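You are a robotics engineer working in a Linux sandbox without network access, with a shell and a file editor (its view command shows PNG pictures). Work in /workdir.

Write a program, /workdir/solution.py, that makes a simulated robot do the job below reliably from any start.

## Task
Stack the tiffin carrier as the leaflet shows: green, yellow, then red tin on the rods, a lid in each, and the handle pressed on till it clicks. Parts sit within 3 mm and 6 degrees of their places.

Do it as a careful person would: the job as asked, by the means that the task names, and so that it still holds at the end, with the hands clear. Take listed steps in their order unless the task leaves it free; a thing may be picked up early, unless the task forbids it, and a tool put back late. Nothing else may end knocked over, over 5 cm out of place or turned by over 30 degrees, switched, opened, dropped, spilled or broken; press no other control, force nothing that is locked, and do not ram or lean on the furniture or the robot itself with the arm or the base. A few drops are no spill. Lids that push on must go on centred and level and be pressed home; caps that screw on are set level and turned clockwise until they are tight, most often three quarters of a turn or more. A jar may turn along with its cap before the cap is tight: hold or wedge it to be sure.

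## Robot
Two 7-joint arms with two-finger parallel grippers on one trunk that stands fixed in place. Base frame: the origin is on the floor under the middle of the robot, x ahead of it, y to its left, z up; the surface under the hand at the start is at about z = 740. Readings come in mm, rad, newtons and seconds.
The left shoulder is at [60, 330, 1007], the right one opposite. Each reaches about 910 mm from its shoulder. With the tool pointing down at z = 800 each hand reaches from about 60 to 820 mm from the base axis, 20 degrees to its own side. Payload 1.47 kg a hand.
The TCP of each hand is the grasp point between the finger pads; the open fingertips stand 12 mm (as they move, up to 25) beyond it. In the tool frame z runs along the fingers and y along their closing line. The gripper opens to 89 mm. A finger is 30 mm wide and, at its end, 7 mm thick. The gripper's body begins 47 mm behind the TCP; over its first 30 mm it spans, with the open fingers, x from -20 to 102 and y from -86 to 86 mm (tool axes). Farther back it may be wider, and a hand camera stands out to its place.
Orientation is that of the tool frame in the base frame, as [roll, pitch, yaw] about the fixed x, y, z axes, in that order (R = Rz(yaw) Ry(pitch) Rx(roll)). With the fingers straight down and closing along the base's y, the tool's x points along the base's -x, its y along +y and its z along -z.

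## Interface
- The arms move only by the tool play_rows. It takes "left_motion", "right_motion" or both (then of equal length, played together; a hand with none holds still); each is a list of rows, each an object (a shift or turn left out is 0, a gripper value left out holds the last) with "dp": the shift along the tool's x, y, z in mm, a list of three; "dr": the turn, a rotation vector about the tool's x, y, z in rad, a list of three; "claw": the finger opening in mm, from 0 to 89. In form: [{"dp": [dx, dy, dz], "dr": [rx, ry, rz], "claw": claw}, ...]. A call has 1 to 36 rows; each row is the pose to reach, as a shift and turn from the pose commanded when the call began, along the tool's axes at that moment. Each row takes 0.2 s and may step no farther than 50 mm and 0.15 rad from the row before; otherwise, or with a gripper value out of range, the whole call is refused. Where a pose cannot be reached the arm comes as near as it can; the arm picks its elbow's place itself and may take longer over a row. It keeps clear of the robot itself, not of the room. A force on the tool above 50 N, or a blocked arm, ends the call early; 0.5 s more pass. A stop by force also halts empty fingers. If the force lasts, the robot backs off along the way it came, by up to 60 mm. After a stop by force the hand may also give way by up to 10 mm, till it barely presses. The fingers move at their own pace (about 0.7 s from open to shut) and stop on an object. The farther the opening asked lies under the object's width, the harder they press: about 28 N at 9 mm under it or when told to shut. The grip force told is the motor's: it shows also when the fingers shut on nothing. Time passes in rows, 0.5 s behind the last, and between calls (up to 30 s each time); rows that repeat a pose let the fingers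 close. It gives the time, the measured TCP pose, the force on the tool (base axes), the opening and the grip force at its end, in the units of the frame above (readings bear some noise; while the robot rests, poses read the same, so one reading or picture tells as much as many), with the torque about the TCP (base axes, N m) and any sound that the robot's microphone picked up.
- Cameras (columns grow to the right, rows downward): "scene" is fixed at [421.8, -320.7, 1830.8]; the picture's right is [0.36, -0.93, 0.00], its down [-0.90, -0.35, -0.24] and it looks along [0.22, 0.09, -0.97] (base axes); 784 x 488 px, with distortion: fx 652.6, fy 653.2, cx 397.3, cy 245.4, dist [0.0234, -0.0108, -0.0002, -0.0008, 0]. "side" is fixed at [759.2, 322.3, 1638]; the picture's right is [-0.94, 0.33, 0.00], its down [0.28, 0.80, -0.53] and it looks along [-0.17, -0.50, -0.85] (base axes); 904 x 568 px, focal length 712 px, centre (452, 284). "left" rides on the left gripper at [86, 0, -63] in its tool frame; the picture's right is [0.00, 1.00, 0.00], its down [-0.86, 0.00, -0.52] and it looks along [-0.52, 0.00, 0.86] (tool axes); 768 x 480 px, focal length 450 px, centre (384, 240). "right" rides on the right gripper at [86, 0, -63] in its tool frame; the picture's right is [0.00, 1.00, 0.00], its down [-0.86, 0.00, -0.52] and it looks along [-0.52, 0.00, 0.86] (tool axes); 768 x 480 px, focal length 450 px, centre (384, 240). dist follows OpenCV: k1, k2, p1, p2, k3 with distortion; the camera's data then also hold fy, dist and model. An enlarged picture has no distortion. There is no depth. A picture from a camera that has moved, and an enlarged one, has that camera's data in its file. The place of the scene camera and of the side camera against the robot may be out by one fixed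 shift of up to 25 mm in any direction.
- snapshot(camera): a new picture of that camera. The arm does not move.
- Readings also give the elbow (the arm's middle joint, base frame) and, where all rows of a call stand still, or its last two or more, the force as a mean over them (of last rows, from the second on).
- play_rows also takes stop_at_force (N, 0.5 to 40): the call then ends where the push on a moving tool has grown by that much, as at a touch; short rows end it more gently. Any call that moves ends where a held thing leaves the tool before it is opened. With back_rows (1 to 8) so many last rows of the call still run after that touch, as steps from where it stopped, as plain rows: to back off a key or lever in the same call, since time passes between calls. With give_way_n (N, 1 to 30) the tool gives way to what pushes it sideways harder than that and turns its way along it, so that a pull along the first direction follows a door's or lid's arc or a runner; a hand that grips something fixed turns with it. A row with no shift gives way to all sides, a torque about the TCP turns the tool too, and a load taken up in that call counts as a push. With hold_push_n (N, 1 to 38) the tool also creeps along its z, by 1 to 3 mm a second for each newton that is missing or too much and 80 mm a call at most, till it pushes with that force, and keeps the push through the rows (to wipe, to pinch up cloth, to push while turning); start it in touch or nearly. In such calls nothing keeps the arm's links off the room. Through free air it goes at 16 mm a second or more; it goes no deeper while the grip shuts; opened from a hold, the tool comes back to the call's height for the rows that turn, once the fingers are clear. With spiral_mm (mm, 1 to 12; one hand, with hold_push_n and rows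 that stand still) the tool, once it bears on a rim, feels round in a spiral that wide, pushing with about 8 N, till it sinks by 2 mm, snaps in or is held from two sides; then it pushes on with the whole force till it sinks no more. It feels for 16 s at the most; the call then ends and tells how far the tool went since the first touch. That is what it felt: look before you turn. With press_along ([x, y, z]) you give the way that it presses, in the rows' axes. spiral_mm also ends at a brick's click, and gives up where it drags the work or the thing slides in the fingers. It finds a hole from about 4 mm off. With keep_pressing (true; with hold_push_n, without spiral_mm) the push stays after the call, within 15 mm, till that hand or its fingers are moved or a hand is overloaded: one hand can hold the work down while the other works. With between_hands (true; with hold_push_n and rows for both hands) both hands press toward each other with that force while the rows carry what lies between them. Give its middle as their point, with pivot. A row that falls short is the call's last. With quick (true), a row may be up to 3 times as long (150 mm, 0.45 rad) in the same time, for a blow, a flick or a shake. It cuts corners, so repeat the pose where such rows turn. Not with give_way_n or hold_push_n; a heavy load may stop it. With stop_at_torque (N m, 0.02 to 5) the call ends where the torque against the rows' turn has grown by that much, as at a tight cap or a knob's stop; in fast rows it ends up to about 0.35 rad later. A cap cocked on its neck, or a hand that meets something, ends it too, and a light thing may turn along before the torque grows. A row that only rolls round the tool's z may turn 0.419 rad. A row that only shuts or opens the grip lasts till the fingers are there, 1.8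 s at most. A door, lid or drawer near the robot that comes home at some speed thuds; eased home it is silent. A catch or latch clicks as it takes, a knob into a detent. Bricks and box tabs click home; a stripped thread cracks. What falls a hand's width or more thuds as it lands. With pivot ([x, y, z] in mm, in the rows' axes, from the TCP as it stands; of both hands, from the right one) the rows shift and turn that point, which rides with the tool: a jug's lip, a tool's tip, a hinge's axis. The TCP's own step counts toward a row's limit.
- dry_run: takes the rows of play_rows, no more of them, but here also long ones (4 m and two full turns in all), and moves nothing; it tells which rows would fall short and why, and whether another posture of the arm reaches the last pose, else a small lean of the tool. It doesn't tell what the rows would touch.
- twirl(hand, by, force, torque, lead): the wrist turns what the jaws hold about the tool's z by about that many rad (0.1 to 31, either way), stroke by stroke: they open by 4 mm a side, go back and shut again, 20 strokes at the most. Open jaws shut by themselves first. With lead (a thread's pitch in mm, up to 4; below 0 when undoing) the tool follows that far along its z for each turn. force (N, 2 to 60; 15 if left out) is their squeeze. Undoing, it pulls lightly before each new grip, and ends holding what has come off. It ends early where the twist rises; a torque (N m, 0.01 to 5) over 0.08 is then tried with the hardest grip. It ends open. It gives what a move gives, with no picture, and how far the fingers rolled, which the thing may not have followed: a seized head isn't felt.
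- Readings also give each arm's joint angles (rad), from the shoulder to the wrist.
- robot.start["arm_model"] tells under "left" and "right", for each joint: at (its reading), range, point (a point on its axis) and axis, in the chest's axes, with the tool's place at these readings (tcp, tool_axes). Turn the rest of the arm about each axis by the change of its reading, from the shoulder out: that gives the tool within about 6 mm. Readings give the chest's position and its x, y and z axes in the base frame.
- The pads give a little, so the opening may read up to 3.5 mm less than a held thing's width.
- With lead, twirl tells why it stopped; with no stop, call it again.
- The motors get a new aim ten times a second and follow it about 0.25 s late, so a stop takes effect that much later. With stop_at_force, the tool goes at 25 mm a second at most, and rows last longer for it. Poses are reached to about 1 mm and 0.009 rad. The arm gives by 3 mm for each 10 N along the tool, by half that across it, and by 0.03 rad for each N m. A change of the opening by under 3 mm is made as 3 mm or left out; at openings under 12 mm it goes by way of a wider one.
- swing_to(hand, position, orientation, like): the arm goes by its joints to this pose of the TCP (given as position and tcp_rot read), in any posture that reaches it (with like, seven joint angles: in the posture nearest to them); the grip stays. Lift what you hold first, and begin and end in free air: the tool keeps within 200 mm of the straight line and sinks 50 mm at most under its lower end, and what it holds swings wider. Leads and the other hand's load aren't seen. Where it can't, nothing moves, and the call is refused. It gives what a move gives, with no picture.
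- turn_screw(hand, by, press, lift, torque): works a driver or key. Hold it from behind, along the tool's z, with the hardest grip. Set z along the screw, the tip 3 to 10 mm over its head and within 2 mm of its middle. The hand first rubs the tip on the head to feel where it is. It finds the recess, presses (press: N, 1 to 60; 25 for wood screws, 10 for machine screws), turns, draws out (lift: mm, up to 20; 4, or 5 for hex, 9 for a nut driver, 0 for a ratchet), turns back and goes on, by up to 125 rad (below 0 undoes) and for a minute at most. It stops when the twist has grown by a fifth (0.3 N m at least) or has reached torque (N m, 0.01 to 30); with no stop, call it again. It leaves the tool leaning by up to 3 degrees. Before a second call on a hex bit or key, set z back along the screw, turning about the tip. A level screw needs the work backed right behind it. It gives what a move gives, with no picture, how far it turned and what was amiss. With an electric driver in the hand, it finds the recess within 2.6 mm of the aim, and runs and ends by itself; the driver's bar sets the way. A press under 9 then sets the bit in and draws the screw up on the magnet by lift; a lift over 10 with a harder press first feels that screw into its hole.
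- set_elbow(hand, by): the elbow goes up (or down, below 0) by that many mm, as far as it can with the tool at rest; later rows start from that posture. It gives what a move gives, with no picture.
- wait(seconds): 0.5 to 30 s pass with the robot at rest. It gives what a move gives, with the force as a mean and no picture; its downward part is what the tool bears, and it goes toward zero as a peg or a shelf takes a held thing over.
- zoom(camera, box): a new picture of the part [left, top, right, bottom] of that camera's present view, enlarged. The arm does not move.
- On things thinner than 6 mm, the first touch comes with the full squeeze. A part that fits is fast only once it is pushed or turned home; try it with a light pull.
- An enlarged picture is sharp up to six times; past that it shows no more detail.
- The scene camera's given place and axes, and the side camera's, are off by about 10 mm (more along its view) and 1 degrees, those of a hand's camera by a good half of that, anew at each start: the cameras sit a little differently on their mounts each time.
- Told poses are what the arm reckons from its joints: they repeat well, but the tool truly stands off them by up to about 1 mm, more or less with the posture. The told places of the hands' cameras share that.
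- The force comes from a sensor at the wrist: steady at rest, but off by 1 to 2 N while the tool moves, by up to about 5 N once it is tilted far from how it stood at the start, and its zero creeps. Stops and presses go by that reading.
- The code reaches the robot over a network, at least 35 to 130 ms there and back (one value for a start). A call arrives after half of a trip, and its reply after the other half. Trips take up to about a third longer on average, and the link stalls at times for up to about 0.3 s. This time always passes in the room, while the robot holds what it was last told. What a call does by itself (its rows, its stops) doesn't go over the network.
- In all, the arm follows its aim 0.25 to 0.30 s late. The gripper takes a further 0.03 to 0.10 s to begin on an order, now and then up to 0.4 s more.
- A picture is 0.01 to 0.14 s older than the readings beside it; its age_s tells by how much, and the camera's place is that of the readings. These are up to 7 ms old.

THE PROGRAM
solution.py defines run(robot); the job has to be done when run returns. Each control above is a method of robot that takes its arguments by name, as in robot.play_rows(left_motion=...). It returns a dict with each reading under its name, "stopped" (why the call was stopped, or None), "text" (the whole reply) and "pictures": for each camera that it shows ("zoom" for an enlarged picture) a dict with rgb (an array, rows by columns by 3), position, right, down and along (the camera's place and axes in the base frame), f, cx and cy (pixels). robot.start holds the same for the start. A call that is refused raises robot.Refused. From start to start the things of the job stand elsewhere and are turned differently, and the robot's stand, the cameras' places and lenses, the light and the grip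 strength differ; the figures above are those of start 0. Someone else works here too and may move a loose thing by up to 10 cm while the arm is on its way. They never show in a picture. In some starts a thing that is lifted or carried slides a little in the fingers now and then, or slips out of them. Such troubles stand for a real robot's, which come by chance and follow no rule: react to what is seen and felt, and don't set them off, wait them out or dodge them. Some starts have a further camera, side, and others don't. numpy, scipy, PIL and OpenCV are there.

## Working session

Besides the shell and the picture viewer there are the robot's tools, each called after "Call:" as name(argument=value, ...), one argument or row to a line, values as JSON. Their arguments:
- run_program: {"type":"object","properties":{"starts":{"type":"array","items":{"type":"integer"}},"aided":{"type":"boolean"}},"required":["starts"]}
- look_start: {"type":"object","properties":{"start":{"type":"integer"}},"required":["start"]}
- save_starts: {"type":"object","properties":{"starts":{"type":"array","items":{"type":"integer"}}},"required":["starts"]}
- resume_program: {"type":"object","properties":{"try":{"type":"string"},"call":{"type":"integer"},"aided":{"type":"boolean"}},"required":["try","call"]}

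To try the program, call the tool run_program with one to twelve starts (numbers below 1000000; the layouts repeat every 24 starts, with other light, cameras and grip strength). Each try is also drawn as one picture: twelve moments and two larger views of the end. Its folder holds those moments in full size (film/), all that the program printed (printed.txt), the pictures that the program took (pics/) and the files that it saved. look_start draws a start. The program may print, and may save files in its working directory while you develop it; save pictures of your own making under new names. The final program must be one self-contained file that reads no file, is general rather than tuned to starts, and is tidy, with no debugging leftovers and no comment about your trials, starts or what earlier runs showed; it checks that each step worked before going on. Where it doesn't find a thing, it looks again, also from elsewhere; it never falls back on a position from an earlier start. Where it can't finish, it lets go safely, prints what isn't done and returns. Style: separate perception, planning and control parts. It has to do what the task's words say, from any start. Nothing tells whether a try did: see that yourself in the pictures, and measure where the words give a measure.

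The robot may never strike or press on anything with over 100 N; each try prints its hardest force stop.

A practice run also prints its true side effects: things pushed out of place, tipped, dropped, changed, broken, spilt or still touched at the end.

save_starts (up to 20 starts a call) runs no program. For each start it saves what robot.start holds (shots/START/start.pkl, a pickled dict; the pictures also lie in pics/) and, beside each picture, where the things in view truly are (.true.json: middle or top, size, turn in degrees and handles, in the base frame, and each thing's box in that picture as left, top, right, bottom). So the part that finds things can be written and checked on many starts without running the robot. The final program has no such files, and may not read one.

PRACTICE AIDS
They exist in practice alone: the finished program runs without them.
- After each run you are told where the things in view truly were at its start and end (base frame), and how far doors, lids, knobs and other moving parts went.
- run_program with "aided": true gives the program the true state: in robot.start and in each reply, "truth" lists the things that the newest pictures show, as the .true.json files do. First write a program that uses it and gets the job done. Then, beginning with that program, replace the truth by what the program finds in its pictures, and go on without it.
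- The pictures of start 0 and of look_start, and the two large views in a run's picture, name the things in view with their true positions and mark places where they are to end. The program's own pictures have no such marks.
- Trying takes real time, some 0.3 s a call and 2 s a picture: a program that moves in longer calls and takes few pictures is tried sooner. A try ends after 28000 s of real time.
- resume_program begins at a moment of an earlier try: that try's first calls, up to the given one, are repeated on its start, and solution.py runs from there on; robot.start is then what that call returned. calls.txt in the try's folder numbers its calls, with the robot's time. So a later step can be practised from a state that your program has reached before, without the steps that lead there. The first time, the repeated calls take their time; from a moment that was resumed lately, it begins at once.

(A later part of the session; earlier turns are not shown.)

```bash
cd /workdir; sed -n 1,185p src/2_perception.py
```

```text
# ======================================================================================= perception

POOR_MATCH, FAIR_MATCH, GOOD_MATCH, SURE_MATCH = 0.45, 0.55, 0.6, 0.68
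DIRECTIONS = 8  # of edges in a picture
HUES = {"green": -155 * DEGREE, "yellow": -65 * DEGREE, "red": 0.0}
MAP_CORNER, MAP_SIZE, MAP_STEP = np.array([180.0, -850.0]), (600, 960), 1.5


@dataclass
class Part:
    """A shape at a pose; match is the share of its edges that the last picture bore out."""

    name: str
    shape: Shape
    pose: np.ndarray
    match: float = 0.0

    @property
    def kind(self):
        return self.name.split()[-1]

    @property
    def points(self):
        return apply(self.pose, self.shape.points)

    @property
    def middle(self):
        return self.points.mean(0)

    @property
    def upright(self):
        return self.pose[2, 2] > 0.7

    def at(self, pose, match=0.0):
        return Part(self.name, self.shape, pose, match)

    def hides(self, points, eye):
        own = inverse(self.pose)
        return self.shape.hides(apply(own, points), apply(own, eye))


class View:
    """A picture of a hand camera.

    The mount is the camera's true pose in its told frame; masks are parts that are in the way.
    """

    def __init__(self, picture, mount=None, masks=()):
        axes = np.array([picture["right"], picture["down"], picture["along"]]).T
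        told = make_pose(picture["position"], Rotation.from_matrix(axes).as_matrix())
        self.camera = told if mount is None else told @ mount
        self.eye, self.masks = self.camera[:3, 3], masks
        self.focal, self.centre = picture["f"], np.array([picture["cx"], picture["cy"]]) - 0.5
        self.rgb = picture["rgb"].astype(np.float32)
        self.rgb *= 120 / max(np.median(self.rgb), 1)
        red, green, blue = cv2.split(self.rgb)
        self.channels = cv2.merge([
            cv2.GaussianBlur(0.3 * red + 0.59 * green + 0.11 * blue, (0, 0), 0.7),
            cv2.GaussianBlur(1.2 * (red - green), (0, 0), 1.0),
            cv2.GaussianBlur((red + green) / 2 - blue, (0, 0), 1.0)])
        self.slopes, self.edge_maps = slopes_of(self.channels), {}

    def project(self, points):
        seen = apply(inverse(self.camera), points)
        return seen[:, :2] / np.maximum(seen[:, 2:], 1) * self.focal + self.centre

    def shows(self, points, others=()):
        """Which points are in the picture, and behind neither the fingers nor the other parts."""
        pixels = self.project(points)
        shown = np.all((pixels > 3) & (pixels < np.array(self.rgb.shape[1::-1]) - 4), axis=1)
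        for other in (*self.masks, *others):
            shown &= ~other.hides(points, self.eye)
        return shown

    def colours(self, points):
        columns, rows = np.round(self.project(points)).astype(int).T
        return self.rgb[rows, columns]

    def from_above(self, image, height):
        """The image as it falls on the level plane at this height; columns run along x."""
        lens = np.array([[self.focal, 0, self.centre[0]], [0, self.focal, self.centre[1]], Z])
        plane = np.c_[X * MAP_STEP, Y * MAP_STEP, np.r_[MAP_CORNER, height] - self.eye]
        return cv2.warpPerspective(image, lens @ self.camera[:3, :3].T @ plane, MAP_SIZE,
                                   flags=cv2.INTER_LINEAR | cv2.WARP_INVERSE_MAP,
                                   borderMode=cv2.BORDER_REPLICATE)

    def edge_map(self, spread):
        """How near each pixel is to an edge, within spread px, in one layer for each direction."""
        if spread not in self.edge_maps:
            ridges = cv2.Canny(*((16 * slope).astype(np.int16) for slope in self.slopes), 20, 20)
            grain = grain_of(self.slopes) * (ridges > 0)
            layers = [np.clip(3 * (grain * np.exp(-2j * np.pi * layer / DIRECTIONS)).real
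                              - 1.8 * abs(grain), 0, 1) for layer in range(DIRECTIONS)]
            layers = cv2.GaussianBlur(np.dstack(layers).astype(np.float32), (0, 0), spread)
            self.edge_maps[spread] = np.minimum(2.5 * spread * layers, 1)
        return self.edge_maps[spread]

    def normals(self, points, directions):
        """Unit vectors in the picture, across the edges that run through these points."""
        along = unit(self.project(points + 0.1 * directions) - self.project(points))
        return along[:, ::-1] * [1, -1]

    def nearest_edges(self, points, directions, spread):
        """Looks across each edge sample for a like edge in the picture, within about spread px.

        Gives each sample's normal in the picture, how far along it the edge is, and a weight.
        """
        pixels, normals = self.project(points), self.normals(points, directions)
        step = max(0.5, spread / 8)
        offsets = steps_within(2.5 * spread + 1, step)
        grid = (pixels[:, None] + offsets[:, None] * normals[:, None]).astype(np.float32)
        right, down = (cv2.remap(slope, grid, None, cv2.INTER_CUBIC) for slope in self.slopes)
        across = length(right * normals[:, None, :1] + down * normals[:, None, 1:])
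        along = length(right * normals[:, None, 1:] - down * normals[:, None, :1])[:, 1:-1]
        before, here, after = across[:, :-2], across[:, 1:-1], across[:, 2:]
        peak = (here > before) & (here >= after) & (here > 1.5 * along)
        bend = np.minimum(before - 2 * here + after, -1e-6)
        where = offsets[1:-1] + step * np.where(peak, 0.5 * (before - after) / bend, 0)
        votes = peak * here ** 2 / (here ** 2 + 16) * np.exp(-0.5 * (where / spread) ** 2)
        total = votes.sum(1)
        return normals, (votes * where).sum(1) / (total + 1e-9), 1.3 * total / (total + 0.3)


def slopes_of(image):
    return [cv2.Scharr(image, -1, dx, 1 - dx, scale=1 / 32) for dx in (1, 0)]


def grain_of(slopes):
    """Edges as complex numbers: twice the normal's angle, and a strength from 0 to 1."""
    grain = ((slopes[0] + 1j * slopes[1]) ** 2).sum(2)
    return grain / (abs(grain) + 20)


def visible_edges(view, part, others):
    """Points, directions and weights of the part's edge samples that the view shows."""
    edges = part.shape.edges_seen_from(apply(inverse(part.pose), view.eye))
    edges = edges[view.shows(apply(part.pose, edges[:, :3]), others)]
    return apply(part.pose, edges[:, :3]), edges[:, 3:6] @ part.pose[:3, :3].T, edges[:, 6]


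def doubt(sideways, height, tilt, yaw):
    """How far off a pose may be, from mm and degrees, for each figure of a step."""
    return MM_AND_DEGREES * [sideways, sideways, height, tilt, tilt, yaw]


def steps_within(limit, step):
    return step * np.arange(-int(limit / step), int(limit / step) + 1)


def search(view, part, leeway, others=()):
    """The best of all distances, yaws and sideways shifts within twice the leeway."""
    points, directions, weights = visible_edges(view, part, others)
    if not len(points):
        return part
    ray = points.mean(0) - view.eye
    scale = view.focal / (ray @ view.camera[:3, 2])
    spread = int(np.clip(round(0.8 * scale), 2, 4))
    edge_map, reach = view.edge_map(spread), steps_within(2 * leeway[0] * scale, spread)
    shifts = np.array(list(itertools.product(reach, reach)))
    angle_step, best = spread / scale / RADIUS, (-np.inf, None)
    for depth, yaw in itertools.product(steps_within(2 * leeway[2], angle_step * length(ray)),
                                        steps_within(2 * leeway[5], angle_step)):
        pose = nudged(part.pose, np.r_[unit(ray) * depth, Z * yaw])
        change = pose @ inverse(part.pose)
        moved = apply(change, points)
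        layer = np.round(bearing(view.normals(moved, directions @ change[:3, :3].T).T)
                         * DIRECTIONS / np.pi).astype(int) % DIRECTIONS
        columns, rows = (np.round(view.project(moved)).astype(int) + shifts[:, None]).T
        index = np.ravel_multi_index((rows, columns, layer[:, None]), edge_map.shape, mode="clip")
        scores = weights @ edge_map.take(index) / weights.sum()
        if scores.max() > best[0]:
            shift = view.camera[:3, :2] @ shifts[scores.argmax()] / scale
            best = scores.max(), shifted(pose, shift)
    return part.at(best[1])


def fit(view, part, leeway, others=(), pivot=None):
    """The part moved till its edges lie on the picture's.

    It keeps within about the leeway, which counts along and about the axes of the pivot. Its
    match is 0 where too little of it shows.
    """
    found = search(view, part, leeway if pivot is None else doubt(3, 3, 0, 1.5), others)
    pivot = make_pose(part.pose[:3, 3]) if pivot is None else pivot
    lever, stiffness = inverse(pivot) @ part.pose, (1.5 / leeway) ** 2
```

```bash
cd /workdir; cat src/4_control.py src/5_job.py
```

```text
# ========================================================================================== control

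ROW_SECONDS, MOST_ROWS = 0.2, 36
SPEED, SLOW_SPEED, FEELING_SPEED, TURN_SPEED = 150.0, 60.0, 8.0, 0.45
LIGHT_TOUCH, FIRM_TOUCH, CLICK_FORCES = 4, 12, (22, 30, 38)
SEATING_TRIES, CLOSE_LOOKS = 3, 5
LOOKOUTS = [(540, 150), (770, 150), (770, -330), (540, -330), (650, -60), (430, -100), (650, -560),
            (430, -520), (850, -120), (650, 380), (430, 330)]


def eased(rows):
    """The shares of a way that so many rows reach, if it begins and ends slowly."""
    time = np.linspace(0, 1, rows + 1)[1:]
    return time * time * (3 - 2 * time)


class Hand:
    """One arm with its gripper and camera. The aim is the pose that it was last sent to."""

    READING_VARIANCE = np.diag([0.5 ** 2] * 3 + [0.003 ** 2] * 3)
    ELBOW_UP = [0.0, 0.05, 0.0, 1.9, 0.0, 1.2, 0.0]

    def __init__(self, robot, side):
        self.robot, self.side, self.arm = robot, side, Arm(side)
        self.reading, self.mount = robot.start, None
        self.clicked, self.times_stuck = False, 0
        self.aim, self.aim_variance = self.pose, self.READING_VARIANCE

    def call(self, control, **arguments):
        try:
            return control(**arguments)
        except self.robot.Refused as refusal:
            raise Trouble(f"the robot refused: {refusal}") from refusal

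    def read(self, name):
        return self.reading[f"{self.side}_{name}"]

    @property
    def pose(self):
        return make_pose(self.read("position"),
                         Rotation.from_euler("xyz", self.read("tcp_rot")).as_matrix())

    @property
    def gap(self):
        return self.read("finger_gap")

    @property
    def holding(self):
        return self.gap > 1.5 and self.read("grip_force") > 8

    def look(self):
        """A view of this hand's camera. The first that shows the fingers well sets the mount."""
        picture = self.call(self.robot.snapshot, camera=self.side)["pictures"][self.side]
        if self.mount is None:
            self.mount = measure_mount(picture, self.pose, self.gap)
        fingers = Part("fingers", fingers_shape(self.gap, margin=2), self.pose)
        return View(picture, self.mount, [fingers])

    def reset_aim(self):
        self.aim, self.aim_variance = self.pose, self.READING_VARIANCE

    def track_aim(self, goal):
        """Rows count from the aim, which the robot doesn't tell: a Kalman filter estimates it."""
        lever = np.eye(6)
        lever[:3, 3:] = np.cross(np.eye(3), goal[:3, 3] - self.aim[:3, 3]).T
        variance = lever @ self.aim_variance @ lever.T + 0.01 * self.READING_VARIANCE
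        gain = variance @ np.linalg.inv(variance + self.READING_VARIANCE)
        self.aim = nudged(goal, gain @ difference(self.pose, goal))
        self.aim_variance = variance - gain @ variance

    def play(self, poses, gap=None, **options):
        """Plays one row for each pose. Tells whether a touch ended them."""
        steps = [inverse(self.aim) @ pose for pose in poses]
        rows = [{"dp": step[:3, 3].tolist(), "dr": turn_vector(step).tolist()} for step in steps]
        if gap is not None:
            rows[0]["claw"] = float(gap)
        was_holding = self.holding and gap is None
        self.reading = self.call(self.robot.play_rows, **{f"{self.side}_motion": rows}, **options)
        heard = [text for text in self.reading["text"].splitlines() if text.startswith("heard")]
        self.clicked |= any(sound in text for text in heard for sound in ("snap", "click"))
        stopped, miss = self.reading["stopped"], length(self.pose[:3, 3] - poses[-1][:3, 3])
        if stopped or miss > (10 if options else 3) or "hold_push_n" in options:
            self.reset_aim()
        else:
            self.track_aim(poses[-1])
        if was_holding and not self.holding:
            raise Trouble("the part left the fingers")
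        if not options and (stopped or miss > 12):
            self.times_stuck += 1
            raise Trouble(f"the {self.side} hand didn't arrive: {stopped or 'out of reach'}")
        return bool(stopped)

    def move(self, goal, gap=None, speed=SPEED):
        """Goes straight to the goal, easing in and out; the wrist turns the way that unwinds it."""
        start = self.arm.state(self.aim, self.arm.sign * self.read("joint angles")[6])
        end = self.arm.state(goal)
        way = end - start
        seconds = max(length(way[:3]) / speed, (abs(way[3]) + length(way[4:])) / TURN_SPEED)
        rows = int(seconds / ROW_SECONDS) + 3
        calls = int(np.ceil(rows / MOST_ROWS))
        for call in range(calls):
            self.play(between(start, end, (call + eased(rows // calls)) / calls), gap)

    def rise(self):
        """Goes up till the fingers are above everything; a stuck hand turns upright meanwhile."""
        if self.times_stuck > 1:
            with suppress(Trouble):
                self.move(self.arm.turned_away(self.aim))
        top, way = at_height(self.aim, TRAVEL_HEIGHT), TRAVEL_HEIGHT - self.aim[2, 3]
        if self.times_stuck:
            top = straightened(top)
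        if way > LIFT and not self.arm.reaches(top):
            self.move(self.arm.within_reach(shifted(self.aim, Z * LIFT)))
        if way > 5:
            self.move(self.arm.within_reach(top))

    def travel(self, goal, gap=None):
        """Takes the empty hand over everything to the goal, and keeps the elbow up."""
        self.rise()
        if self.times_stuck or abs(self.read("joint angles")[2]) > 1.7:
            self.untwist()
        self.move(goal, gap)
        if self.arm.elbow_swing(self.aim, self.read("elbow")) > 60:
            with suppress(Trouble):
                self.reading = self.call(self.robot.set_elbow, hand=self.side, by=200)

    def untwist(self):
        """Brings the arm back to the posture that the plans count on."""
        ready = self.arm.ready
        with suppress(Trouble):
            self.move(ready)
        with suppress(Trouble):
            self.reading = self.call(
                self.robot.swing_to, hand=self.side, position=ready[:3, 3].tolist(),
                orientation=Rotation.from_matrix(ready[:3, :3]).as_euler("xyz").tolist(),
                like=self.ELBOW_UP)
            self.reset_aim()
        self.times_stuck = 0

    def park(self):
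        if unlikeness(self.aim, self.arm.park) > 10:
            self.travel(self.arm.park)

    def feel(self, shift, force=LIGHT_TOUCH):
        """Goes slowly by the shift, but only as far as to a touch. Tells whether it touched."""
        rows = min(int(length(shift) / FEELING_SPEED / ROW_SECONDS) + 1, MOST_ROWS)
        return self.play([shifted(self.aim, shift * share) for share in eased(rows)],
                         stop_at_force=force)

    def grip(self, gap):
        self.play([self.aim], gap)

    def release(self, gap):
        """Stops pushing, opens the fingers, wider if they lie flat, and takes them off the part."""
        self.play([self.pose])
        self.grip(min(gap + 6 * lies_flat(self.aim), WIDEST_GAP))
        self.move(self.arm.within_reach(backed_off(self.aim, APPROACH)), speed=SLOW_SPEED)
        self.rise()

    def press(self, force, **options):
        """Presses straight down with this force."""
        down = self.aim[:3, :3].T @ -Z
        self.play([self.aim] * 8, hold_push_n=force, press_along=down.tolist(), **options)


class Hands:
    """Both hands. The main one stacks; the helper passes it the parts that it can't take."""

    def __init__(self, robot):
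        self.main, self.helper = Hand(robot, "right"), Hand(robot, "left")

    def __iter__(self):
        return iter((self.main, self.helper))

    def choose_main(self, point):
        self.main, self.helper = sorted(self, key=lambda hand: length(hand.arm.shoulder - point))

    def use(self, arm):
        """The hand of this arm, once the other one is out of its way."""
        other, hand = sorted(self, key=lambda hand: hand.arm is arm)
        other.park()
        return hand


class Scout:
    """Takes the hands' cameras where they are needed, to keep the scene up to date."""

    def __init__(self, hands, scene):
        self.hands, self.scene = hands, scene
        self.survey_leans = deque([35 * DEGREE, 15 * DEGREE])
        self.stack_views = deque([(1060, 0.0), (1060, 0.9), (1120, -0.9)])

    def look_at(self, target, height, **how):
        hand = self.hands.use(next(hand.arm for hand in self.hands if hand.arm.faces(target)))
        hand.travel(hand.arm.viewpoint(target, height, **how), gap=60)
        return hand.look()

    def survey(self, enough):
        """Looks over the table till enough is found, first where a part was last seen.

        If that is in vain, later looks are taken from other places.
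        """
        near, lookouts = self.scene.last_seen, LOOKOUTS
        if near is not None:
            lookouts = sorted([near[:2], *LOOKOUTS], key=lambda spot: length(near[:2] - spot))
        for spot in lookouts:
            if enough():
                return
            self.scene.note_parts(
                self.look_at(np.r_[spot, TABLE], 1070, lean=self.survey_leans[0], slant=0.52))
        self.survey_leans.rotate(-1)
        self.stack_views.rotate(-1)

    def find_frame(self):
        self.survey(self.scene.complete)
        if not self.scene.stack:
            raise Trouble("the frame isn't to be found")
        self.hands.choose_main(self.scene.stack.middle)

    def check_stack(self):
        """Measures the stack; the scene counts a step once a picture shows its part in place."""
        if not self.scene.stack:
            self.find_frame()
        for height, twist in self.stack_views:
            target = apply(self.scene.stack.pose, Z * 130)
            if self.scene.note_stack(self.look_at(target, height, twist=twist, slant=0.33)):
                return
        raise Trouble("the frame isn't to be seen")

    def locate(self, name):
        """A loose part of this name as a close look shows it now; one on the stack goes first."""
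        for _ in range(CLOSE_LOOKS):
            self.survey(lambda: not self.scene.lacks(name))
            if not self.scene.named(name):
                break
            part = min(self.scene.named(name), key=lambda part: (
                not self.scene.at_stack(part), length(part.middle - self.hands.main.arm.shoulder)))
            self.scene.forget(part)
            view = self.look_at(part.middle, max(TRAVEL_HEIGHT, part.middle[2] + 150))
            for seen in self.scene.note_parts(view):
                if seen.name == name and length(seen.middle - part.middle) < 45:
                    return seen
        raise Trouble(f"no {name} is to be found")


@dataclass
class Load:
    """A part, as it lay, that a hand has taken by a grasp."""

    hand: Hand
    part: Part
    grasp: Grasp

    def held_at(self, tool):
        return self.part.at(tool @ inverse(self.grasp.pose))


class Handler:
    """Takes, carries and places parts."""

    def __init__(self, hands, scene):
        self.hands, self.scene, self.load = hands, scene, None

    def pick(self, arm, part, grasp):
        """Grips the part, after a last look from right above it."""
        hand, hold = self.hands.use(arm), HOLDS[part.kind]
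        self.scene.tried.append(part.pose @ grasp.pose)
        near = backed_off(part.pose @ grasp.pose, APPROACH)
        hand.travel(arm.within_reach(at_height(near, max(near[2, 3], TRAVEL_HEIGHT))), hold.opening)
        hand.move(near)
        seen = measure_part(hand.look(), part, [self.scene.stack])
        if seen.match < GOOD_MATCH:
            raise Trouble(f"the {part.name} has moved")
        tool = seen.pose @ grasp.pose
        hand.move(backed_off(tool, APPROACH - 8))
        deepest = backed_off(tool, -7) if grasp.floor_gap else tool
        hand.feel(deepest[:3, 3] - hand.aim[:3, 3])
        if hand.pose[2, 3] > tool[2, 3] + 7:
            raise Trouble(f"the fingers met something above the {part.name}")
        if grasp.floor_gap:
            hand.move(shifted(hand.aim, Z * grasp.floor_gap))
        hand.grip(0)
        if not hand.holding or abs(hand.gap - hold.width) > 2.5:
            hand.release(hold.opening)
            raise Trouble(f"the fingers missed the {part.name}")
        self.scene.forget(part)
        self.load = Load(hand, seen, grasp)

    def carry(self, turned, ends):
        """Takes the held part to one of the ends, and turns the tool like this pose on the way."""
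        hand, grasp, held = self.load.hand, self.load.grasp, self.load.held_at(self.load.hand.aim)
        for tool in plan_route(hand.arm, held, grasp, turned, ends, self.scene.others()):
            if unlikeness(tool, hand.aim) > 4:
                hand.move(tool)

    def let_go(self):
        load, self.load = self.load, None
        load.hand.release(HOLDS[load.part.kind].opening)

    def set_down(self, goal):
        """Puts the held part on the table."""
        hand, tool = self.load.hand, goal @ self.load.grasp.pose
        self.carry(straightened(tool) if lies_flat(tool) else tool, [(goal[:3, 3], 0)])
        hand.move(shifted(tool, Z * APPROACH))
        hand.feel(-Z * (APPROACH + 10))
        self.scene.loose.append(self.load.part.at(goal))
        self.let_go()

    def lift_over_rods(self, goal):
        hand, part = self.load.hand, self.load.part
        over = at_height(goal, TABLE + PASS_LEVEL) @ self.load.grasp.pose
        if not self.scene.at_stack(part):
            self.carry(over, staging_points(hand.arm, self.scene.stack))
            hand.move(hand.arm.within_reach(at_height(hand.aim, over[2, 3])))
        elif hand.feel(Z * (over[2, 3] - hand.aim[2, 3]), FIRM_TOUCH):
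            raise Trouble(f"the {part.name} is caught on the frame")
        hand.move(over)

    def line_up(self, place, level):
        """Brings the held part over its place on the frame, by one picture that shows both."""
        hand, hold = self.load.hand, HOLDS[self.load.part.kind]
        view, tool = hand.look(), hand.pose
        held = self.load.held_at(tool)
        pivot = make_pose(apply(held.pose, Z * hold.height), tool[:3, :3])
        held = fit(view, held, hold.leeway, [self.scene.stack], pivot)
        if held.match < SURE_MATCH:
            raise Trouble(f"the {held.name} sits askew in the fingers")
        stack = fit(view, self.scene.stack, doubt(2, 1, 0.2, 0.2), [held])
        if 0 < stack.match < POOR_MATCH:
            raise Trouble("the frame has moved")
        hand.move(stack.pose @ at_height(place, level) @ inverse(held.pose) @ tool)

    def seat(self, depth):
        """Lets the held part down this far, feeling round if it catches. Tells whether it sits."""
        hand = self.load.hand
        home = hand.aim[2, 3] - depth
        hand.feel(-Z * (depth + 3), FIRM_TOUCH)
        if hand.pose[2, 3] > home + 5:
            hand.press(8, spiral_mm=4)
            hand.feel(Z * (home - 3 - hand.pose[2, 3]), FIRM_TOUCH)
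        return hand.pose[2, 3] < home + 5

    def put_on(self, goal):
        """Takes the held part over the rods and down to its seat."""
        hand, step = self.load.hand, STEPS[self.scene.steps]
        place, hover = inverse(self.scene.stack.pose) @ goal, step.entry + 7
        self.lift_over_rods(goal)
        self.line_up(place, PASS_LEVEL)
        if hand.feel(Z * (hover - PASS_LEVEL), FIRM_TOUCH / 2):
            raise Trouble(f"the {step.name} met something above its place")
        for _ in range(SEATING_TRIES):
            self.line_up(place, hover)
            above = hand.aim
            if self.seat(hover - step.seat):
                self.let_go()
                return
            hand.move(shifted(above, Z * 3), speed=SLOW_SPEED)
        raise Trouble(f"the {step.name} doesn't go on")

    def put_aside(self):
        """Sets a part that is still held on a free spot."""
        if not self.load:
            return
        hand, held = self.load.hand, self.load.held_at(self.load.hand.aim)
        self.scene.forget(held)
        if hand.holding:
            plan = plan_setting_down(hand.arm, hand.arm, held, self.scene, [(0, self.load.grasp)])
            if plan:
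                self.set_down(plan.goal)

    def empty_hands(self):
        """Sets down what is still held: on a free spot or, failing that, on what is right below."""
        with suppress(Trouble):
            self.put_aside()
        self.load = None
        for hand in self.hands:
            if hand.holding:
                hand.feel(Z * (TABLE - hand.aim[2, 3]))
                hand.release(hand.gap + 14)

    def press_handle(self):
        """Presses on the handle's grip with shut fingers, harder each time, till it clicks."""
        hand = self.hands.use(self.hands.main.arm)
        hand.travel(shifted(plan_pressing(hand.arm, self.scene.stack), Z * 20), gap=0)
        if not hand.feel(-Z * 30):
            raise Trouble("the fingers missed the handle")
        for force in CLICK_FORCES:
            if not hand.clicked:
                hand.press(force)
        hand.feel(Z * 55, 40)


# ============================================================================================== job

MOST_TRIES = 12


def attempt(*actions):
    """Does the actions in turn, up to the first setback. Tells whether all of them worked."""
    try:
        for action in actions:
            action()
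    except Trouble as trouble:
        print(f"Setback: {trouble}.")
        return False
    return True


class Job:
    """Does the leaflet's steps. Each one counts only once a picture of the stack shows it."""

    def __init__(self, robot):
        self.hands, self.scene = Hands(robot), Scene()
        self.scout, self.handler = Scout(self.hands, self.scene), Handler(self.hands, self.scene)

    def steps_left(self):
        left = [f"put on the {step.name}" for step in STEPS[self.scene.steps:]]
        if left or not self.hands.main.clicked:
            left.append("press the handle till it clicks")
        return left

    def move_next_part(self):
        """Moves the next part: onto the stack if it can, else to where it is easier to take."""
        self.hands.main.clicked = False
        part = self.scout.locate(STEPS[self.scene.steps].name)
        plan = plan_transfer(self.hands.main.arm, self.hands.helper.arm, part, self.scene)
        self.handler.pick(plan.arm, part, plan.grasp)
        if plan.stacks:
            self.handler.put_on(plan.goal)
        else:
            self.handler.set_down(plan.goal)

    def work(self):
        """Goes on till all is done or one step has used up its tries."""
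        tries = Counter()
        while True:
            checked = attempt(self.handler.empty_hands, self.scout.check_stack)
            tries[self.scene.steps] += 1
            if (checked and not self.steps_left()) or tries[self.scene.steps] > MOST_TRIES:
                return
            if checked:
                all_on = self.scene.steps == len(STEPS)
                attempt(self.handler.press_handle if all_on else self.move_next_part)

    def finish(self):
        """Lets go, takes the hands away, and says what isn't done."""
        attempt(self.handler.empty_hands)
        for hand in self.hands:
            attempt(hand.park)
        if self.steps_left():
            print(f"Not done: {', '.join(self.steps_left())}.")
        else:
            print("The carrier is stacked and its handle has clicked.")


def run(robot):
    job = Job(robot)
    try:
        job.work()
    except Exception as fault:  # whatever it is, the hands must still let go
        print(f"Stopping on a fault: {fault!r}.")
    job.finish()
```

```bash
cd /workdir; cat src/3b_plan.py
```

```text
@dataclass
class Grasp:
    """The tool's pose in a part's frame.

    With a floor gap, the fingertips feel for the floor under them and grip that far off it.
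    """

    pose: np.ndarray
    cost: float
    floor_gap: float = 0.0


@dataclass
class Hold:
    """How a kind of part is held: the fingers' gap on it and off it, and how it may shift in them.

    The leeway counts in the tool's axes, about the point of the part's axis at this height.
    """

    grasps: list
    width: float
    opening: float
    height: float
    leeway: np.ndarray


@dataclass
class Transfer:
    """An arm's taking a part by a grasp to a goal, which is on the stack or on the table."""

    arm: Arm
    grasp: Grasp
    goal: np.ndarray
    cost: float
    stacks: bool


def pinch(point, yaw, lean, overlap, aside=0.0):
    """The tool with the point between its pads and their lowest corner this far below it."""
    inset = (overlap - (PAD_HALF_WIDTH - abs(aside)) * abs(np.sin(lean))) / np.cos(lean)
    return (tool_pose(point, yaw, lean * heading(yaw - np.pi / 2)[:2])
            @ make_pose((aside, 0, inset - FINGERTIP)))


def tin_grasps():
    """By the wall, about midway between the ears."""
    offsets = np.array([0, 15, -15, 30, -30, 45, -45]) * DEGREE
    for offset, side, flip, lean in itertools.product(offsets, HALF_TURNS, HALF_TURNS, LEANS):
        rim = 49.5 * heading(offset + side + np.pi / 2) + Z * TIN_HEIGHT
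        yield Grasp(pinch(rim, offset + side + flip, lean, 21), 2 * abs(offset) + 5 * abs(lean))


def lid_grasps():
    """By the knob."""
    for yaw, lean in itertools.product(np.arange(0, 360, 30) * DEGREE, LEANS):
        yield Grasp(pinch(Z * 9, yaw, lean, 5.5, min(40 * lean, 10)), 5 * abs(lean), floor_gap=2.4)


def handle_grasps():
    """By the grip: from its top, or from either side for when it lies."""
    rolls = np.array([0, 8, 16, 25, 35, 82, 90, 96, 104, 110]) * DEGREE
    rolls, leans = np.unique([rolls, -rolls]), np.unique([LEANS, -LEANS])
    for x, roll, flip, lean in itertools.product((0, 20, -20), rolls, HALF_TURNS, leans):
        grip, cost = make_pose((x, 0, GRIP_HEIGHT), turn(X * roll)), 5 * abs(lean) + abs(x) / 20
        if abs(roll) < np.pi / 4:
            yield Grasp(grip @ pinch(ORIGIN, flip, lean, 16), cost + 4 * abs(roll))
        else:
            yield Grasp(grip @ pinch(ORIGIN, flip, lean, GRIP_RADIUS - 1.5),
                        cost + 4 * abs(abs(roll) - np.pi / 2), floor_gap=1.0)


HOLDS = {
    "tin": Hold(list(tin_grasps()), 5.0, 22, 38, MM_AND_DEGREES * [0.7, 0.5, 4, 2, 3, 3]),
    "lid": Hold(list(lid_grasps()), 17.8, 32, 9, MM_AND_DEGREES * [3, 1, 3, 3, 3, 0.1]),
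    "handle": Hold(list(handle_grasps()), 15.9, 24, 40, MM_AND_DEGREES * [3, 0.5, 3, 4, 3, 0.5]),
}


def lies_flat(tool):
    return tool[2, 2] > -0.7


def backed_off(tool, distance):
    """The tool moved off what is between its fingers: up along their pads or, if flat, level."""
    if lies_flat(tool):
        return shifted(tool, -1.6 * distance * unit(tool[:3, 2] * (X + Y)))
    return shifted(tool, distance * unit(Z - tool[2, 1] * tool[:3, 1]))


def crowding(arm, tool, gap, obstacles):
    """A cost for the things that the hand passes closely on its way down to this pose."""
    points = np.vstack([obstacle.points for obstacle in obstacles])
    points = points[(points[:, 2] > TABLE + 60) | (length(points[:, :2] - tool[:2, 3]) < 150)]
    least, near = arm.clearance(tool, gap, points), backed_off(tool, APPROACH)
    for height in np.linspace(near[2, 3], max(near[2, 3], TRAVEL_HEIGHT), 4):
        least = min(least, arm.clearance(arm.within_reach(at_height(near, height)), gap, points))
        if least < LEAST_ROOM:
            return np.inf
    return 0.3 * max(GOOD_ROOM - least, 0)


def overhang(tool, part):
    """A cost for camera or knuckles sticking out behind a part toward the leaning leaflet."""
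    bulges = apply(tool, [(108, 13, -60), (108, -13, -60), (0, 68, -35), (0, -68, -35)])
    farthest = (bulges[:, 0] - 0.55 * (bulges[:, 2] - TABLE)).max()
    return 0.1 * max(farthest - max(part.points[:, 0].max(), SPOTS[:, 0].max() + RADIUS), 0)


def pick_options(arm, part, scene):
    """The grasps by which this arm can take the part from above, each with what it costs.

    A pose that was tried before costs more, so that a failure isn't repeated for long.
    """
    hold, options = HOLDS[part.kind], []
    for grasp in hold.grasps:
        tool = part.pose @ grasp.pose
        cost = grasp.cost + arm.strain(backed_off(tool, APPROACH)) if tool[2, 2] < -0.75 else np.inf
        if cost < np.inf:
            cost += crowding(arm, tool, hold.opening, scene.others()) + overhang(tool, part)
        if cost < np.inf:
            repeats = sum(unlikeness(tool, tried) < 30 for tried in scene.tried)
            options.append((cost + REPEAT_COST * repeats, grasp))
    return options


def best_transfer(arm, part, options, goals, obstacles, stacks=False):
    """The transfer by the cheapest pair of grasp and goal, or None."""
    height = TABLE + (PASS_LEVEL if stacks else CARRY_LEVEL)
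    pairs = [(cost + arm.strain(at_height(goal, height) @ grasp.pose), grasp, goal)
             for cost, grasp in options for goal in goals if (goal @ grasp.pose)[2, 2] < -0.31]
    least, best = np.inf, None
    for cost, grasp, goal in sorted(pairs, key=lambda pair: pair[0]):
        if cost >= least:
            break
        cost += crowding(arm, goal @ grasp.pose, HOLDS[part.kind].opening, obstacles)
        if cost < least:
            least, best = cost, Transfer(arm, grasp, goal, cost, stacks)
    return best


def plan_stacking(arm, part, scene):
    """A transfer that takes the part straight to its place on the stack, or None."""
    seat = scene.stack.pose @ scene.next_place()
    yaws = np.arange(0, 360, 15) * DEGREE if part.kind == "lid" else HALF_TURNS
    goals = [seat @ make_pose(rotation=turn(Z * yaw)) for yaw in yaws]
    options = pick_options(arm, part, scene)
    return best_transfer(arm, part, options, goals, scene.others(), stacks=True)


def free_spots(arm, taker, part, scene):
    """Spots on the table for both arms, the roomy ones near the part first."""

    def awkwardness(spot):
        room = min(length(spot[:2] - other.middle[:2]) - 50 * (other is scene.stack)
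                   for other in scene.others())
        stretch = max(length(spot[:2] - taker.shoulder[:2]) - 560, 0)
        return length(spot - part.middle) + 12 * max(170 - room, 0) + 3 * stretch

    shared = [spot for spot in SPOTS if arm.covers(spot) and taker.covers(spot)]
    return sorted(shared, key=awkwardness)[:25]


def plan_setting_down(arm, taker, part, scene, options=None):
    """A transfer to a free spot where the taker arm gets at the part easily, or None.

    Where its grasp allows, the taker stands a lying handle on the edge of its bar, to tip upright.
    """
    options, plans = options or pick_options(arm, part, scene), []
    stances = [(0.0 if part.upright else LYING_ROLL, np.arange(0, 360, 45) * DEGREE)]
    if arm is taker and not part.upright:
        stances.insert(0, (TIPPING_ROLL, HALF_TURNS))
    for roll, yaws in stances:
        for spot in free_spots(arm, taker, part, scene):
            goals = [make_pose(spot + Z * BAR_HALF_WIDTH * np.sin(roll),
                               turn(Z * (taker.outward(make_pose(spot)) + yaw)) @ turn(X * way))
                     for yaw in yaws for way in {roll, -roll}]
            plans += filter(None, [best_transfer(arm, part, options, goals, scene.others())])
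            if plans and all(plans[-1].cost < cost + FAIR_MARGIN for cost, _ in options):
                break
        if plans:
            return min(plans, key=lambda plan: plan.cost)
    return None


def total_cost(plan, main, part, scene, most_detours=2):
    """The cost of a transfer together with those that the main arm then needs to stack the part."""
    if plan and plan.stacks:
        return plan.cost
    if not plan or not most_detours:
        return np.inf
    if part.at(plan.goal).upright:
        sequel = plan_stacking(main, part.at(on_table(plan.goal)), scene)
    else:
        sequel = plan_setting_down(main, main, part.at(plan.goal), scene)
    return plan.cost + DETOUR_COST + total_cost(sequel, main, part, scene, most_detours - 1)


def plan_transfer(main, helper, part, scene):
    """The part's next move: onto the stack if that is easy, else to where it is easier to take."""
    scene = scene.without(part)
    direct = plan_stacking(main, part, scene) if part.upright else None
    if direct and direct.cost < DETOUR_COST:
        return direct
    plans = [direct] + [plan_setting_down(arm, main, part, scene) for arm in (main, helper)]
    if not any(plans):
        raise Trouble(f"the {part.name} can't be taken where it lies")
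    return min(filter(None, plans), key=lambda plan: total_cost(plan, main, part, scene))


def plan_pressing(arm, stack):
    """The tool with its shut fingertips across the grip of the handle on the stack."""
    top = apply(stack.pose, Z * (STEPS[-1].seat + GRIP_HEIGHT + GRIP_RADIUS))
    above = min((tool_pose(top + Z * 45, bearing(stack.pose[:3, 1]) + flip) for flip in HALF_TURNS),
                key=lambda tool: abs(arm.twist(tool)))
    return make_pose(top, arm.within_reach(above)[:3, :3]) @ make_pose(-Z * fingertip_depth(0))


def corners(arm, start, ends, obstacles):
    """A short way from the start to one of the ends that keeps to bare table where it can.

    Each end is a point with a cost for going there.
    """
    ends, end_costs = zip(*ends)
    nodes = np.vstack([start, ends, [spot for spot in SPOTS if arm.covers(spot)]])[:, :2]
    legs = nodes - nodes[:, None]
    samples = nodes[:, None] + legs * np.linspace(0, 1, 12)[:, None, None, None]
    nearness = sum(np.maximum((STACK_BERTH if obstacle.kind == "frame" else PART_BERTH)
                              - length(samples - obstacle.middle[:2]), 0) for obstacle in obstacles)
    costs, before = dijkstra(length(legs) * (1 + nearness.mean(0) / 8) + 50, indices=0,
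                             return_predecessors=True)
    way = [1 + np.argmin((costs + 15 * nearness[0, :, 0])[1:1 + len(ends)] + end_costs)]
    while way[0]:
        way.insert(0, before[way[0]])
    return nodes[way]


def plan_route(arm, part, grasp, tool, ends, obstacles):
    """Tool poses that carry the part to an end, turned like this tool, as low as is safe."""
    way = corners(arm, part.pose[:3, 3], ends, obstacles)
    covered = np.r_[0, np.cumsum(length(np.diff(way, axis=0)) + 1)]
    turned = between(arm.state(part.pose @ grasp.pose), arm.state(tool), covered / covered[-1])
    points, held = np.vstack([obstacle.points for obstacle in obstacles]), inverse(grasp.pose)

    def above(corner, level):
        carried = part.at(turned[corner] @ held)
        shift = np.r_[way[corner] - carried.pose[:2, 3], TABLE + level - carried.points[:, 2].min()]
        return arm.within_reach(shifted(turned[corner], shift))

    def clear(pose):
        return min(arm.clearance(pose, HOLDS[part.kind].opening, points),
                   part.shape.distance(apply(inverse(pose @ held), points))) > GOOD_ROOM - 1

    route, lifted = [], part.points[:, 2].min() - TABLE + LIFT
    for corner in range(len(way) - 1):
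        for level in np.maximum((CARRY_LEVEL, 95, 130, PASS_LEVEL), 0 if corner else lifted):
            leg = [above(corner, level), above(corner + 1, level)]
            if all(map(clear, between(*map(arm.state, leg), np.linspace(0, 1, 20)))):
                break
        route += leg
    return route


def staging_points(arm, stack):
    """Places where a part can be raised, with a cost where it would come in across a rod's tip."""
    around = [(apply(stack.pose, STACK_BERTH * heading(angle)), 450 * (abs(np.cos(angle)) > 0.4))
              for angle in np.arange(0, 360, 10) * DEGREE]
    return [(point, cost) for point, cost in around if arm.covers(point)] or around
```

```bash
cd /workdir; ls runs/043_start117/pics | grep png | tr '\n' ' '; echo; cat mont.py; cat t_107.py; cat harness.py; cat dev_solution.py; cat dev.py; cat lg.sh; tail -5 runs/043_start117/calls.txt
```

```text
000_left.png 000_right.png 000_scene.png 000_side.png 007_left.png 009_left.png 013_right.png 016_right.png 019_right.png 021_right.png 025_right.png 035_right.png 040_right.png 050_right.png 053_right.png 057_right.png 069_right.png 085_right.png 087_right.png 091_right.png 104_right.png 117_right.png 120_right.png 123_right.png 136_right.png 150_right.png 152_right.png 155_right.png 166_right.png 180_right.png 182_right.png 186_right.png 198_right.png 211_right.png 213_right.png 216_right.png 228_right.png 231_right.png 244_right.png 246_right.png 249_right.png 260_right.png 273_right.png 275_right.png 278_right.png 289_right.png 302_right.png 304_right.png 307_right.png 318_right.png 321_right.png 330_right.png 332_right.png 335_left.png 338_left.png 353_right.png 355_right.png 358_right.png 361_right.png 369_right.png 372_right.png 381_right.png 383_right.png 386_right.png 398_right.png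 401_right.png 409_right.png 411_right.png 413_right.png 417_right.png 426_right.png 429_right.png 438_right.png 441_left.png 444_left.png 460_right.png 462_right.png 465_right.png 474_right.png 477_right.png 490_right.png 492_right.png 495_right.png 506_right.png 519_right.png 521_right.png 524_right.png 534_right.png 547_right.png 549_right.png 552_right.png 563_right.png 576_right.png 578_right.png 581_right.png 591_right.png 604_right.png 606_right.png 609_right.png 620_right.png 623_right.png 636_right.png 638_right.png 641_right.png 651_right.png 664_right.png 666_right.png 669_right.png 680_right.png 693_right.png 695_right.png 698_right.png 708_right.png 720_right.png 722_right.png 726_right.png 737_right.png 740_right.png 752_right.png 754_right.png 757_right.png 768_right.png 780_right.png 
import sys,cv2,numpy as np
def mont(files,out,cols=2,w=784,h=490):
    ims=[]
    for f in files:
        im=cv2.imread(f) if isinstance(f,str) else f
        im=cv2.resize(im,(w,h),interpolation=cv2.INTER_AREA)
        if isinstance(f,str): cv2.putText(im,f.split('/')[-1][:-4],(5,18),0,0.6,(0,255,255),2)
        ims.append(im)
    while len(ims)%cols: ims.append(np.zeros_like(ims[0]))
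    cv2.imwrite(out,np.vstack([np.hstack(ims[i:i+cols]) for i in range(0,len(ims),cols)]))
if __name__=='__main__':
    cols=int(sys.argv[1]); w=int(sys.argv[2])
    mont(sys.argv[3:],'/workdir/pics/m.png',cols,w,int(w*0.625))
from dev import *
R=[pickle.load(open(f,'rb')) for f in sorted(glob.glob('runs/042_start107/*check_stack.pkl'))]
r=[x for x in R if x['steps']==6][-1]
def view_of(f):
    j=json.load(open(f[:-4]+'.json')); j['rgb']=cv2.imread(f)[:,:,::-1]; return View(j,r['mount'])
stacked=[Part(n,SHAPES[n.split()[-1]],p) for n,p in r['stacked']]
pose=make_pose((526,-178,740),turn(Z*-5*DEGREE))
if __name__=='__main__':
    import dev
    _f=fit; log=[]
    def f2(*a,**k):
        p=_f(*a,**k); log.append(f'{p.match:.2f}'); return p
    dev.fit=f2
    for f in sorted(glob.glob('runs/041_start107/pics/*.png'))[-6:]:
        v=view_of(f)
        for st in (stacked[:-1]+[stacked[-1].at(make_pose(Z*stacked[-1].pose[2,3]))],[p.at(make_pose(Z*p.pose[2,3])) for p in stacked]):
            log.append('ok |' if measure_stack(v,pose,st) else 'NO |')
        print(f[-13:-10],*log); log.clear()
# executed after the source, in its namespace: logs and keeps pictures
import pickle, time as _time, traceback
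np.set_printoptions(precision=2,suppress=True,linewidth=200)
_S=dict(n=0,clock=0)
_KIND={'tin lid':'lid','tiffin frame':'frame','tiffin handle':'handle'}; _MID={'tin':24,'lid':8.3,'frame':87,'handle':24}
def _vs_truth(p):
    T=[t for t in _S.get('truth') or [] if _KIND.get(t['name'],'tin')==p.kind]
    if not T: return ''
    c=apply(p.pose,[0,0,_MID[p.kind]]); t=min(T,key=lambda t:length(c-t['centre']))
    return f"vs truth {(c-t['centre']).round(1)} yaw {0 if p.kind=='lid' else (bearing(p.pose[:3,0])/DEGREE-t['yaw']+90)%180-90:.1f} tilt {np.arccos(min(1,p.pose[2,2]))/DEGREE:.1f}/{t['tilt']}"
class _Robot:
    def __init__(s,r): s.r=r; s.start=r.start; s.Refused=r.Refused
    def __getattr__(s,k):
        def f(**a):
            try: q=getattr(s.r,k)(**a)
            except s.Refused as e: print('   REFUSED',k,e); raise
            if k=='snapshot': _S['pic']=q['pictures'][a['camera']]; _S['truth']=q.get('truth'); return q
            side=a.get('hand') or ('left' if 'left_motion' in a else 'right'); g=lambda n:q[side+'_'+n]; _S['clock']=q['clock']
            extra=[l[:170] for l in q['text'].split('\n') if not l.startswith(('left_','right_','chest','clock','stopped in','truth')) and 'joints allow' not in l]
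            names=[f.name for f in traceback.extract_stack()[:-1] if f.name not in('play','call','run','work','move_next_part','w','<module>','_run','_p','_run_code','_run_module_as_main','_play','_put','_e','attempt')][-3:]
            print(f"  {q['clock']:6.1f} {side[0]} {'.'.join(names):28s}",g('position'),'F',g('ft_force'),'gap',g('finger_gap'),'q',str(np.round(g('joint angles'),1).tolist()).replace(' ',''),(q['stopped'] or '').replace('the force on the tool changed by as much as was asked; the commanded pose now lies on the row\'s line, as far along as the tool got','TOUCH')[:150],extra or '')
            return q
        return f
_look=Hand.look
def _l(self):
    v=_look(self); _S['n']+=1; tag=[f.name for f in traceback.extract_stack()[:-1] if f.name!='look_at'][-1]
    _S['file']=f"{_S['n']:03d}_{tag}"; _S['rec']=dict(pic=_S['pic'],tool=self.pose,gap=self.gap,side=self.side,truth=_S['truth'],mount=np.eye(4) if self.mount is None else self.mount,steps=_S['job'].scene.steps,stacked=[(p.name,p.pose) for p in _S['job'].scene.stacked],loose=[(p.name,p.pose) for p in _S['job'].scene.loose],stack=_S['job'].scene.stack and _S['job'].scene.stack.pose)
    pickle.dump(_S['rec'],open(_S['file']+'.pkl','wb')); _S['fits']=[]; print('LOOK',_S['file'],'' if self.mount is not None else 'NO MOUNT'); return v
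Hand.look=_l
def _keep(p,prior=None):
    _S['fits'].append((p.name,p.pose,p.match,len(p.shape.edges),prior)); pickle.dump(_S['fits'],open(_S['file']+'.fit','wb'))
_fit=fit
def fit(view,part,*a,**k):
    p=_fit(view,part,*a,**k); who=[f.name for f in traceback.extract_stack()[:-1]]
    if 'find_parts' not in who and part.kind!='fingers' and 'find_fallen' not in who:
        print(f"   FIT {who[-1]} {p.name} {p.match:.2f} moved",(difference(p.pose,part.pose)/MM_AND_DEGREES).round(1),_vs_truth(p)); _keep(p,part.pose)
    return p
_fp=find_parts
def find_parts(*a,**k):
    P=_fp(*a,**k)
    for p in P: print(f"   SEEN {p.name} {p.match:.2f}",p.pose[:3,3].round(),_vs_truth(p)); _keep(p)
    return P
_ji=Job.__init__
def _i(self,r): _S['job']=self; _ji(self,r)
Job.__init__=_i
_pk=Handler.pick
def _p(self,hand,part,grasp): print(f'PICK step {self.scene.steps}',hand.side,part.name,part.pose[:3,3].round(),f'cost {grasp.cost:.1f}'); return _pk(self,hand,part,grasp)
_p.__name__='w'; Handler.pick=_p
_run=run
def run(robot):
    t=_time.process_time(); _run(_Robot(robot)); print('END clock',_S['clock'],'looks',_S['n'],'cpu',round(_time.process_time()-t))
import sys; sys.path.insert(0,'/workdir')
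import lib, builtins
_log=open('log.txt','w')
def print(*a):
    builtins.print(*a,file=_log,flush=True)
    if str(a[0]).startswith(('Set','Sto','Not','The','END')): builtins.print(*a)
exec(lib.source()); exec(open('/workdir/harness.py').read())
import sys,glob,pickle,time,json
sys.path.insert(0,'/workdir')
import lib
exec(lib.source())
np.set_printoptions(precision=2,suppress=True,linewidth=200)
cv2.setNumThreads(1)
def load(f,mount=np.eye(4)):
    q=pickle.load(open(f,'rb'))
    if 'read' in q:
        r,s=q['read'],q['cam']; q['side']=s; q['tool']=make_pose(r[s+'_position'],Rotation.from_euler('xyz',r[s+'_tcp_rot']).as_matrix()); q['gap']=r[s+'_finger_gap']
    v=View(q['pic'],q.get('mount',mount),[Part('fingers',fingers_shape(q['gap'],2),q['tool'])]); v.q=q; v.file=f; return v
KIND={'tin lid':'lid','tiffin frame':'frame','tiffin handle':'handle'}
MID={'tin':24,'lid':8.3,'frame':87,'handle':24}
def nearest_truth(p,T):
    c=apply(p.pose,[0,0,MID[p.kind]])
    T=[t for t in T if KIND.get(t['name'],'tin')==p.kind]
    if not T: return None,np.full(3,999.),0
    t=min(T,key=lambda t:length(c-t['centre']))
    dy=0 if p.kind=='lid' else (bearing(p.pose[:3,0])/DEGREE-t['yaw']+90)%180-90
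    return t,c-t['centre'],dy
def draw(v,parts,others=(),zoom=None,text=''):
    im=np.clip(v.rgb[:,:,::-1],0,255).astype(np.uint8).copy(); M=np.array([[1.,0,0],[0,1,0]])
    if zoom is not None:
        uv=v.project(visible_edges(v,zoom,())[0]); c=(uv.min(0)+uv.max(0))/2; s=min(np.array([730,450])/np.ptp(uv,axis=0)); M=np.array([[s,0,384-s*c[0]],[0,s,240-s*c[1]]])
        im=cv2.warpAffine(im,M,(768,480),flags=cv2.INTER_CUBIC)
    for p in parts:
        P,D,W=visible_edges(v,p,[o for o in others if o is not p])
        if not len(P): continue
        sc=np.median(v.focal/apply(inverse(v.camera),P)[:,2])
        f=v.nearest_edges(P,D,max(.8,.35*sc))[2]; uv=v.project(P)@M[:,:2].T+M[:,2]
        for u,w,k in zip(uv,W,f): cv2.circle(im,tuple(np.round(u*16).astype(int)),24 if w==1 else 12,(0,255,0) if k>.5 else (0,0,255),-1,cv2.LINE_AA,4)
        cv2.putText(im,f'{p.name} {p.match:.2f}',tuple(uv.mean(0).astype(int)),0,.7,(255,255,0),2)
    cv2.putText(im,'/'.join(v.file.split('/')[-2:])[:-4]+' '+text,(5,470),0,.7,(0,255,255),2)
    return im
def show(ims,cols=3,w=640):
    from mont import mont
    mont(ims,'/workdir/pics/m.png',cols,w,int(w*.625))
def ld(f,M={}):
    if not M: M.update(pickle.load(open('/workdir/fmounts.pkl','rb')))
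    v=load(f); return load(f,M[f.rsplit('/',1)[0],v.q['side']])
#!/bin/bash
# lg.sh RUN PATTERN BEFORE AFTER [max matches]; X = extra lines to drop
grep -m ${5:-1} -B$3 -A$4 -E "$2" /workdir/runs/$1/log.txt | grep -vE "${X:-^$}" | sed 's/  */ /g; s/vs truth/T/; s/stopped in row [0-9]* ([a-z ]*)://; s/; the commanded pose is now the measured one//; s/, /,/g' | if [ -z "$Q" ]; then sed 's/ q \[[^]]*\]//'; else cat; fi | cut -c1-${W:-170}
716 1489.4 s play_rows
717 1491.7 s play_rows
718 1494.7 s play_rows
719 1494.9 s snapshot
720 1499.8 s play_rows
```

View /workdir/runs/043_start117/film.png

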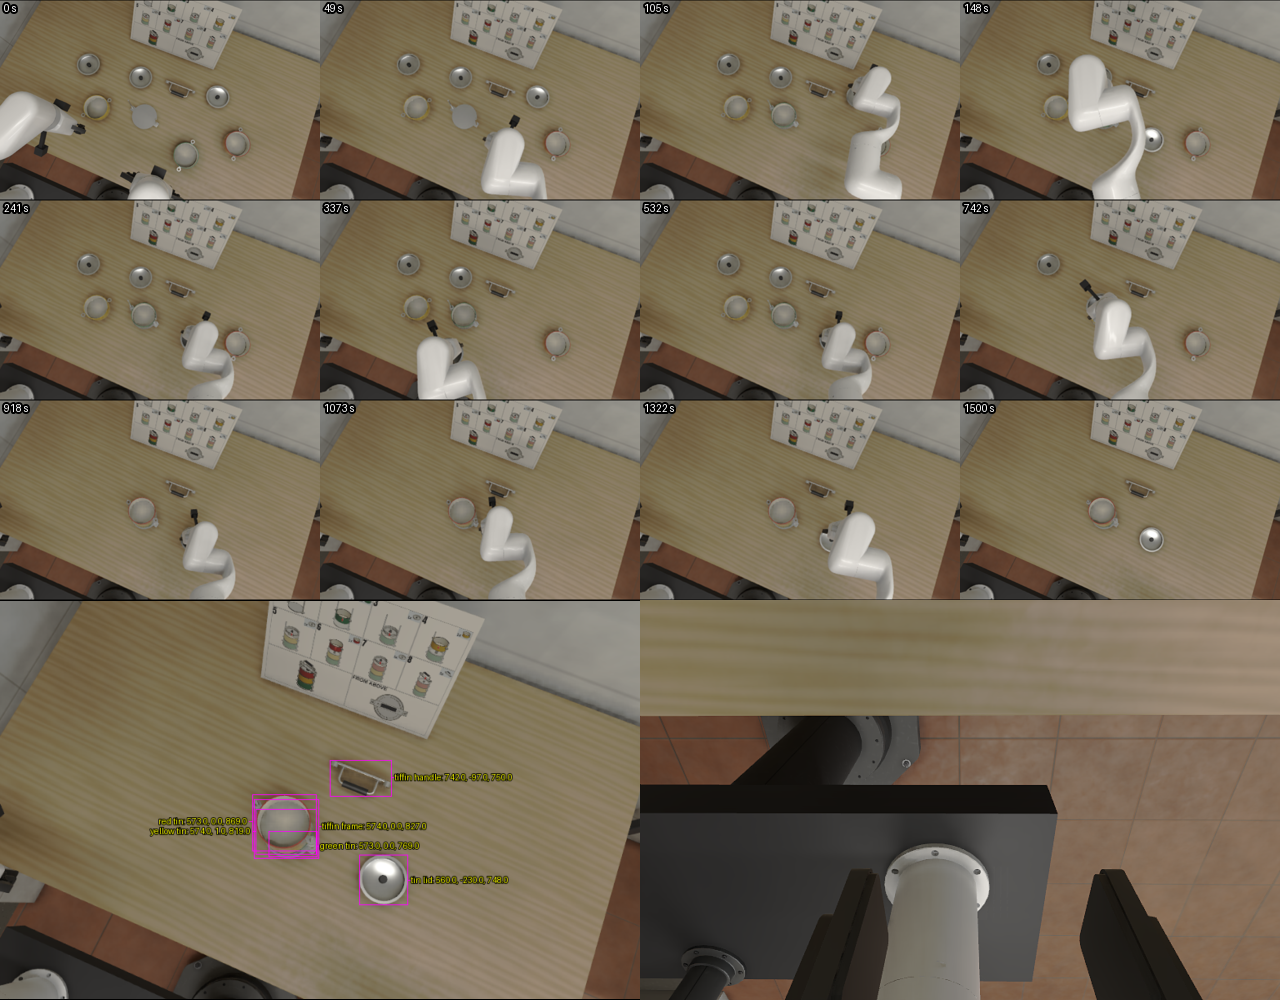

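```bash
cd /workdir; P=runs/043_start117/pics; python mont.py 3 640 $P/069_right.png $P/104_right.png $P/228_right.png $P/231_right.png $P/318_right.png $P/768_right.png
```

```text
(no output)
```

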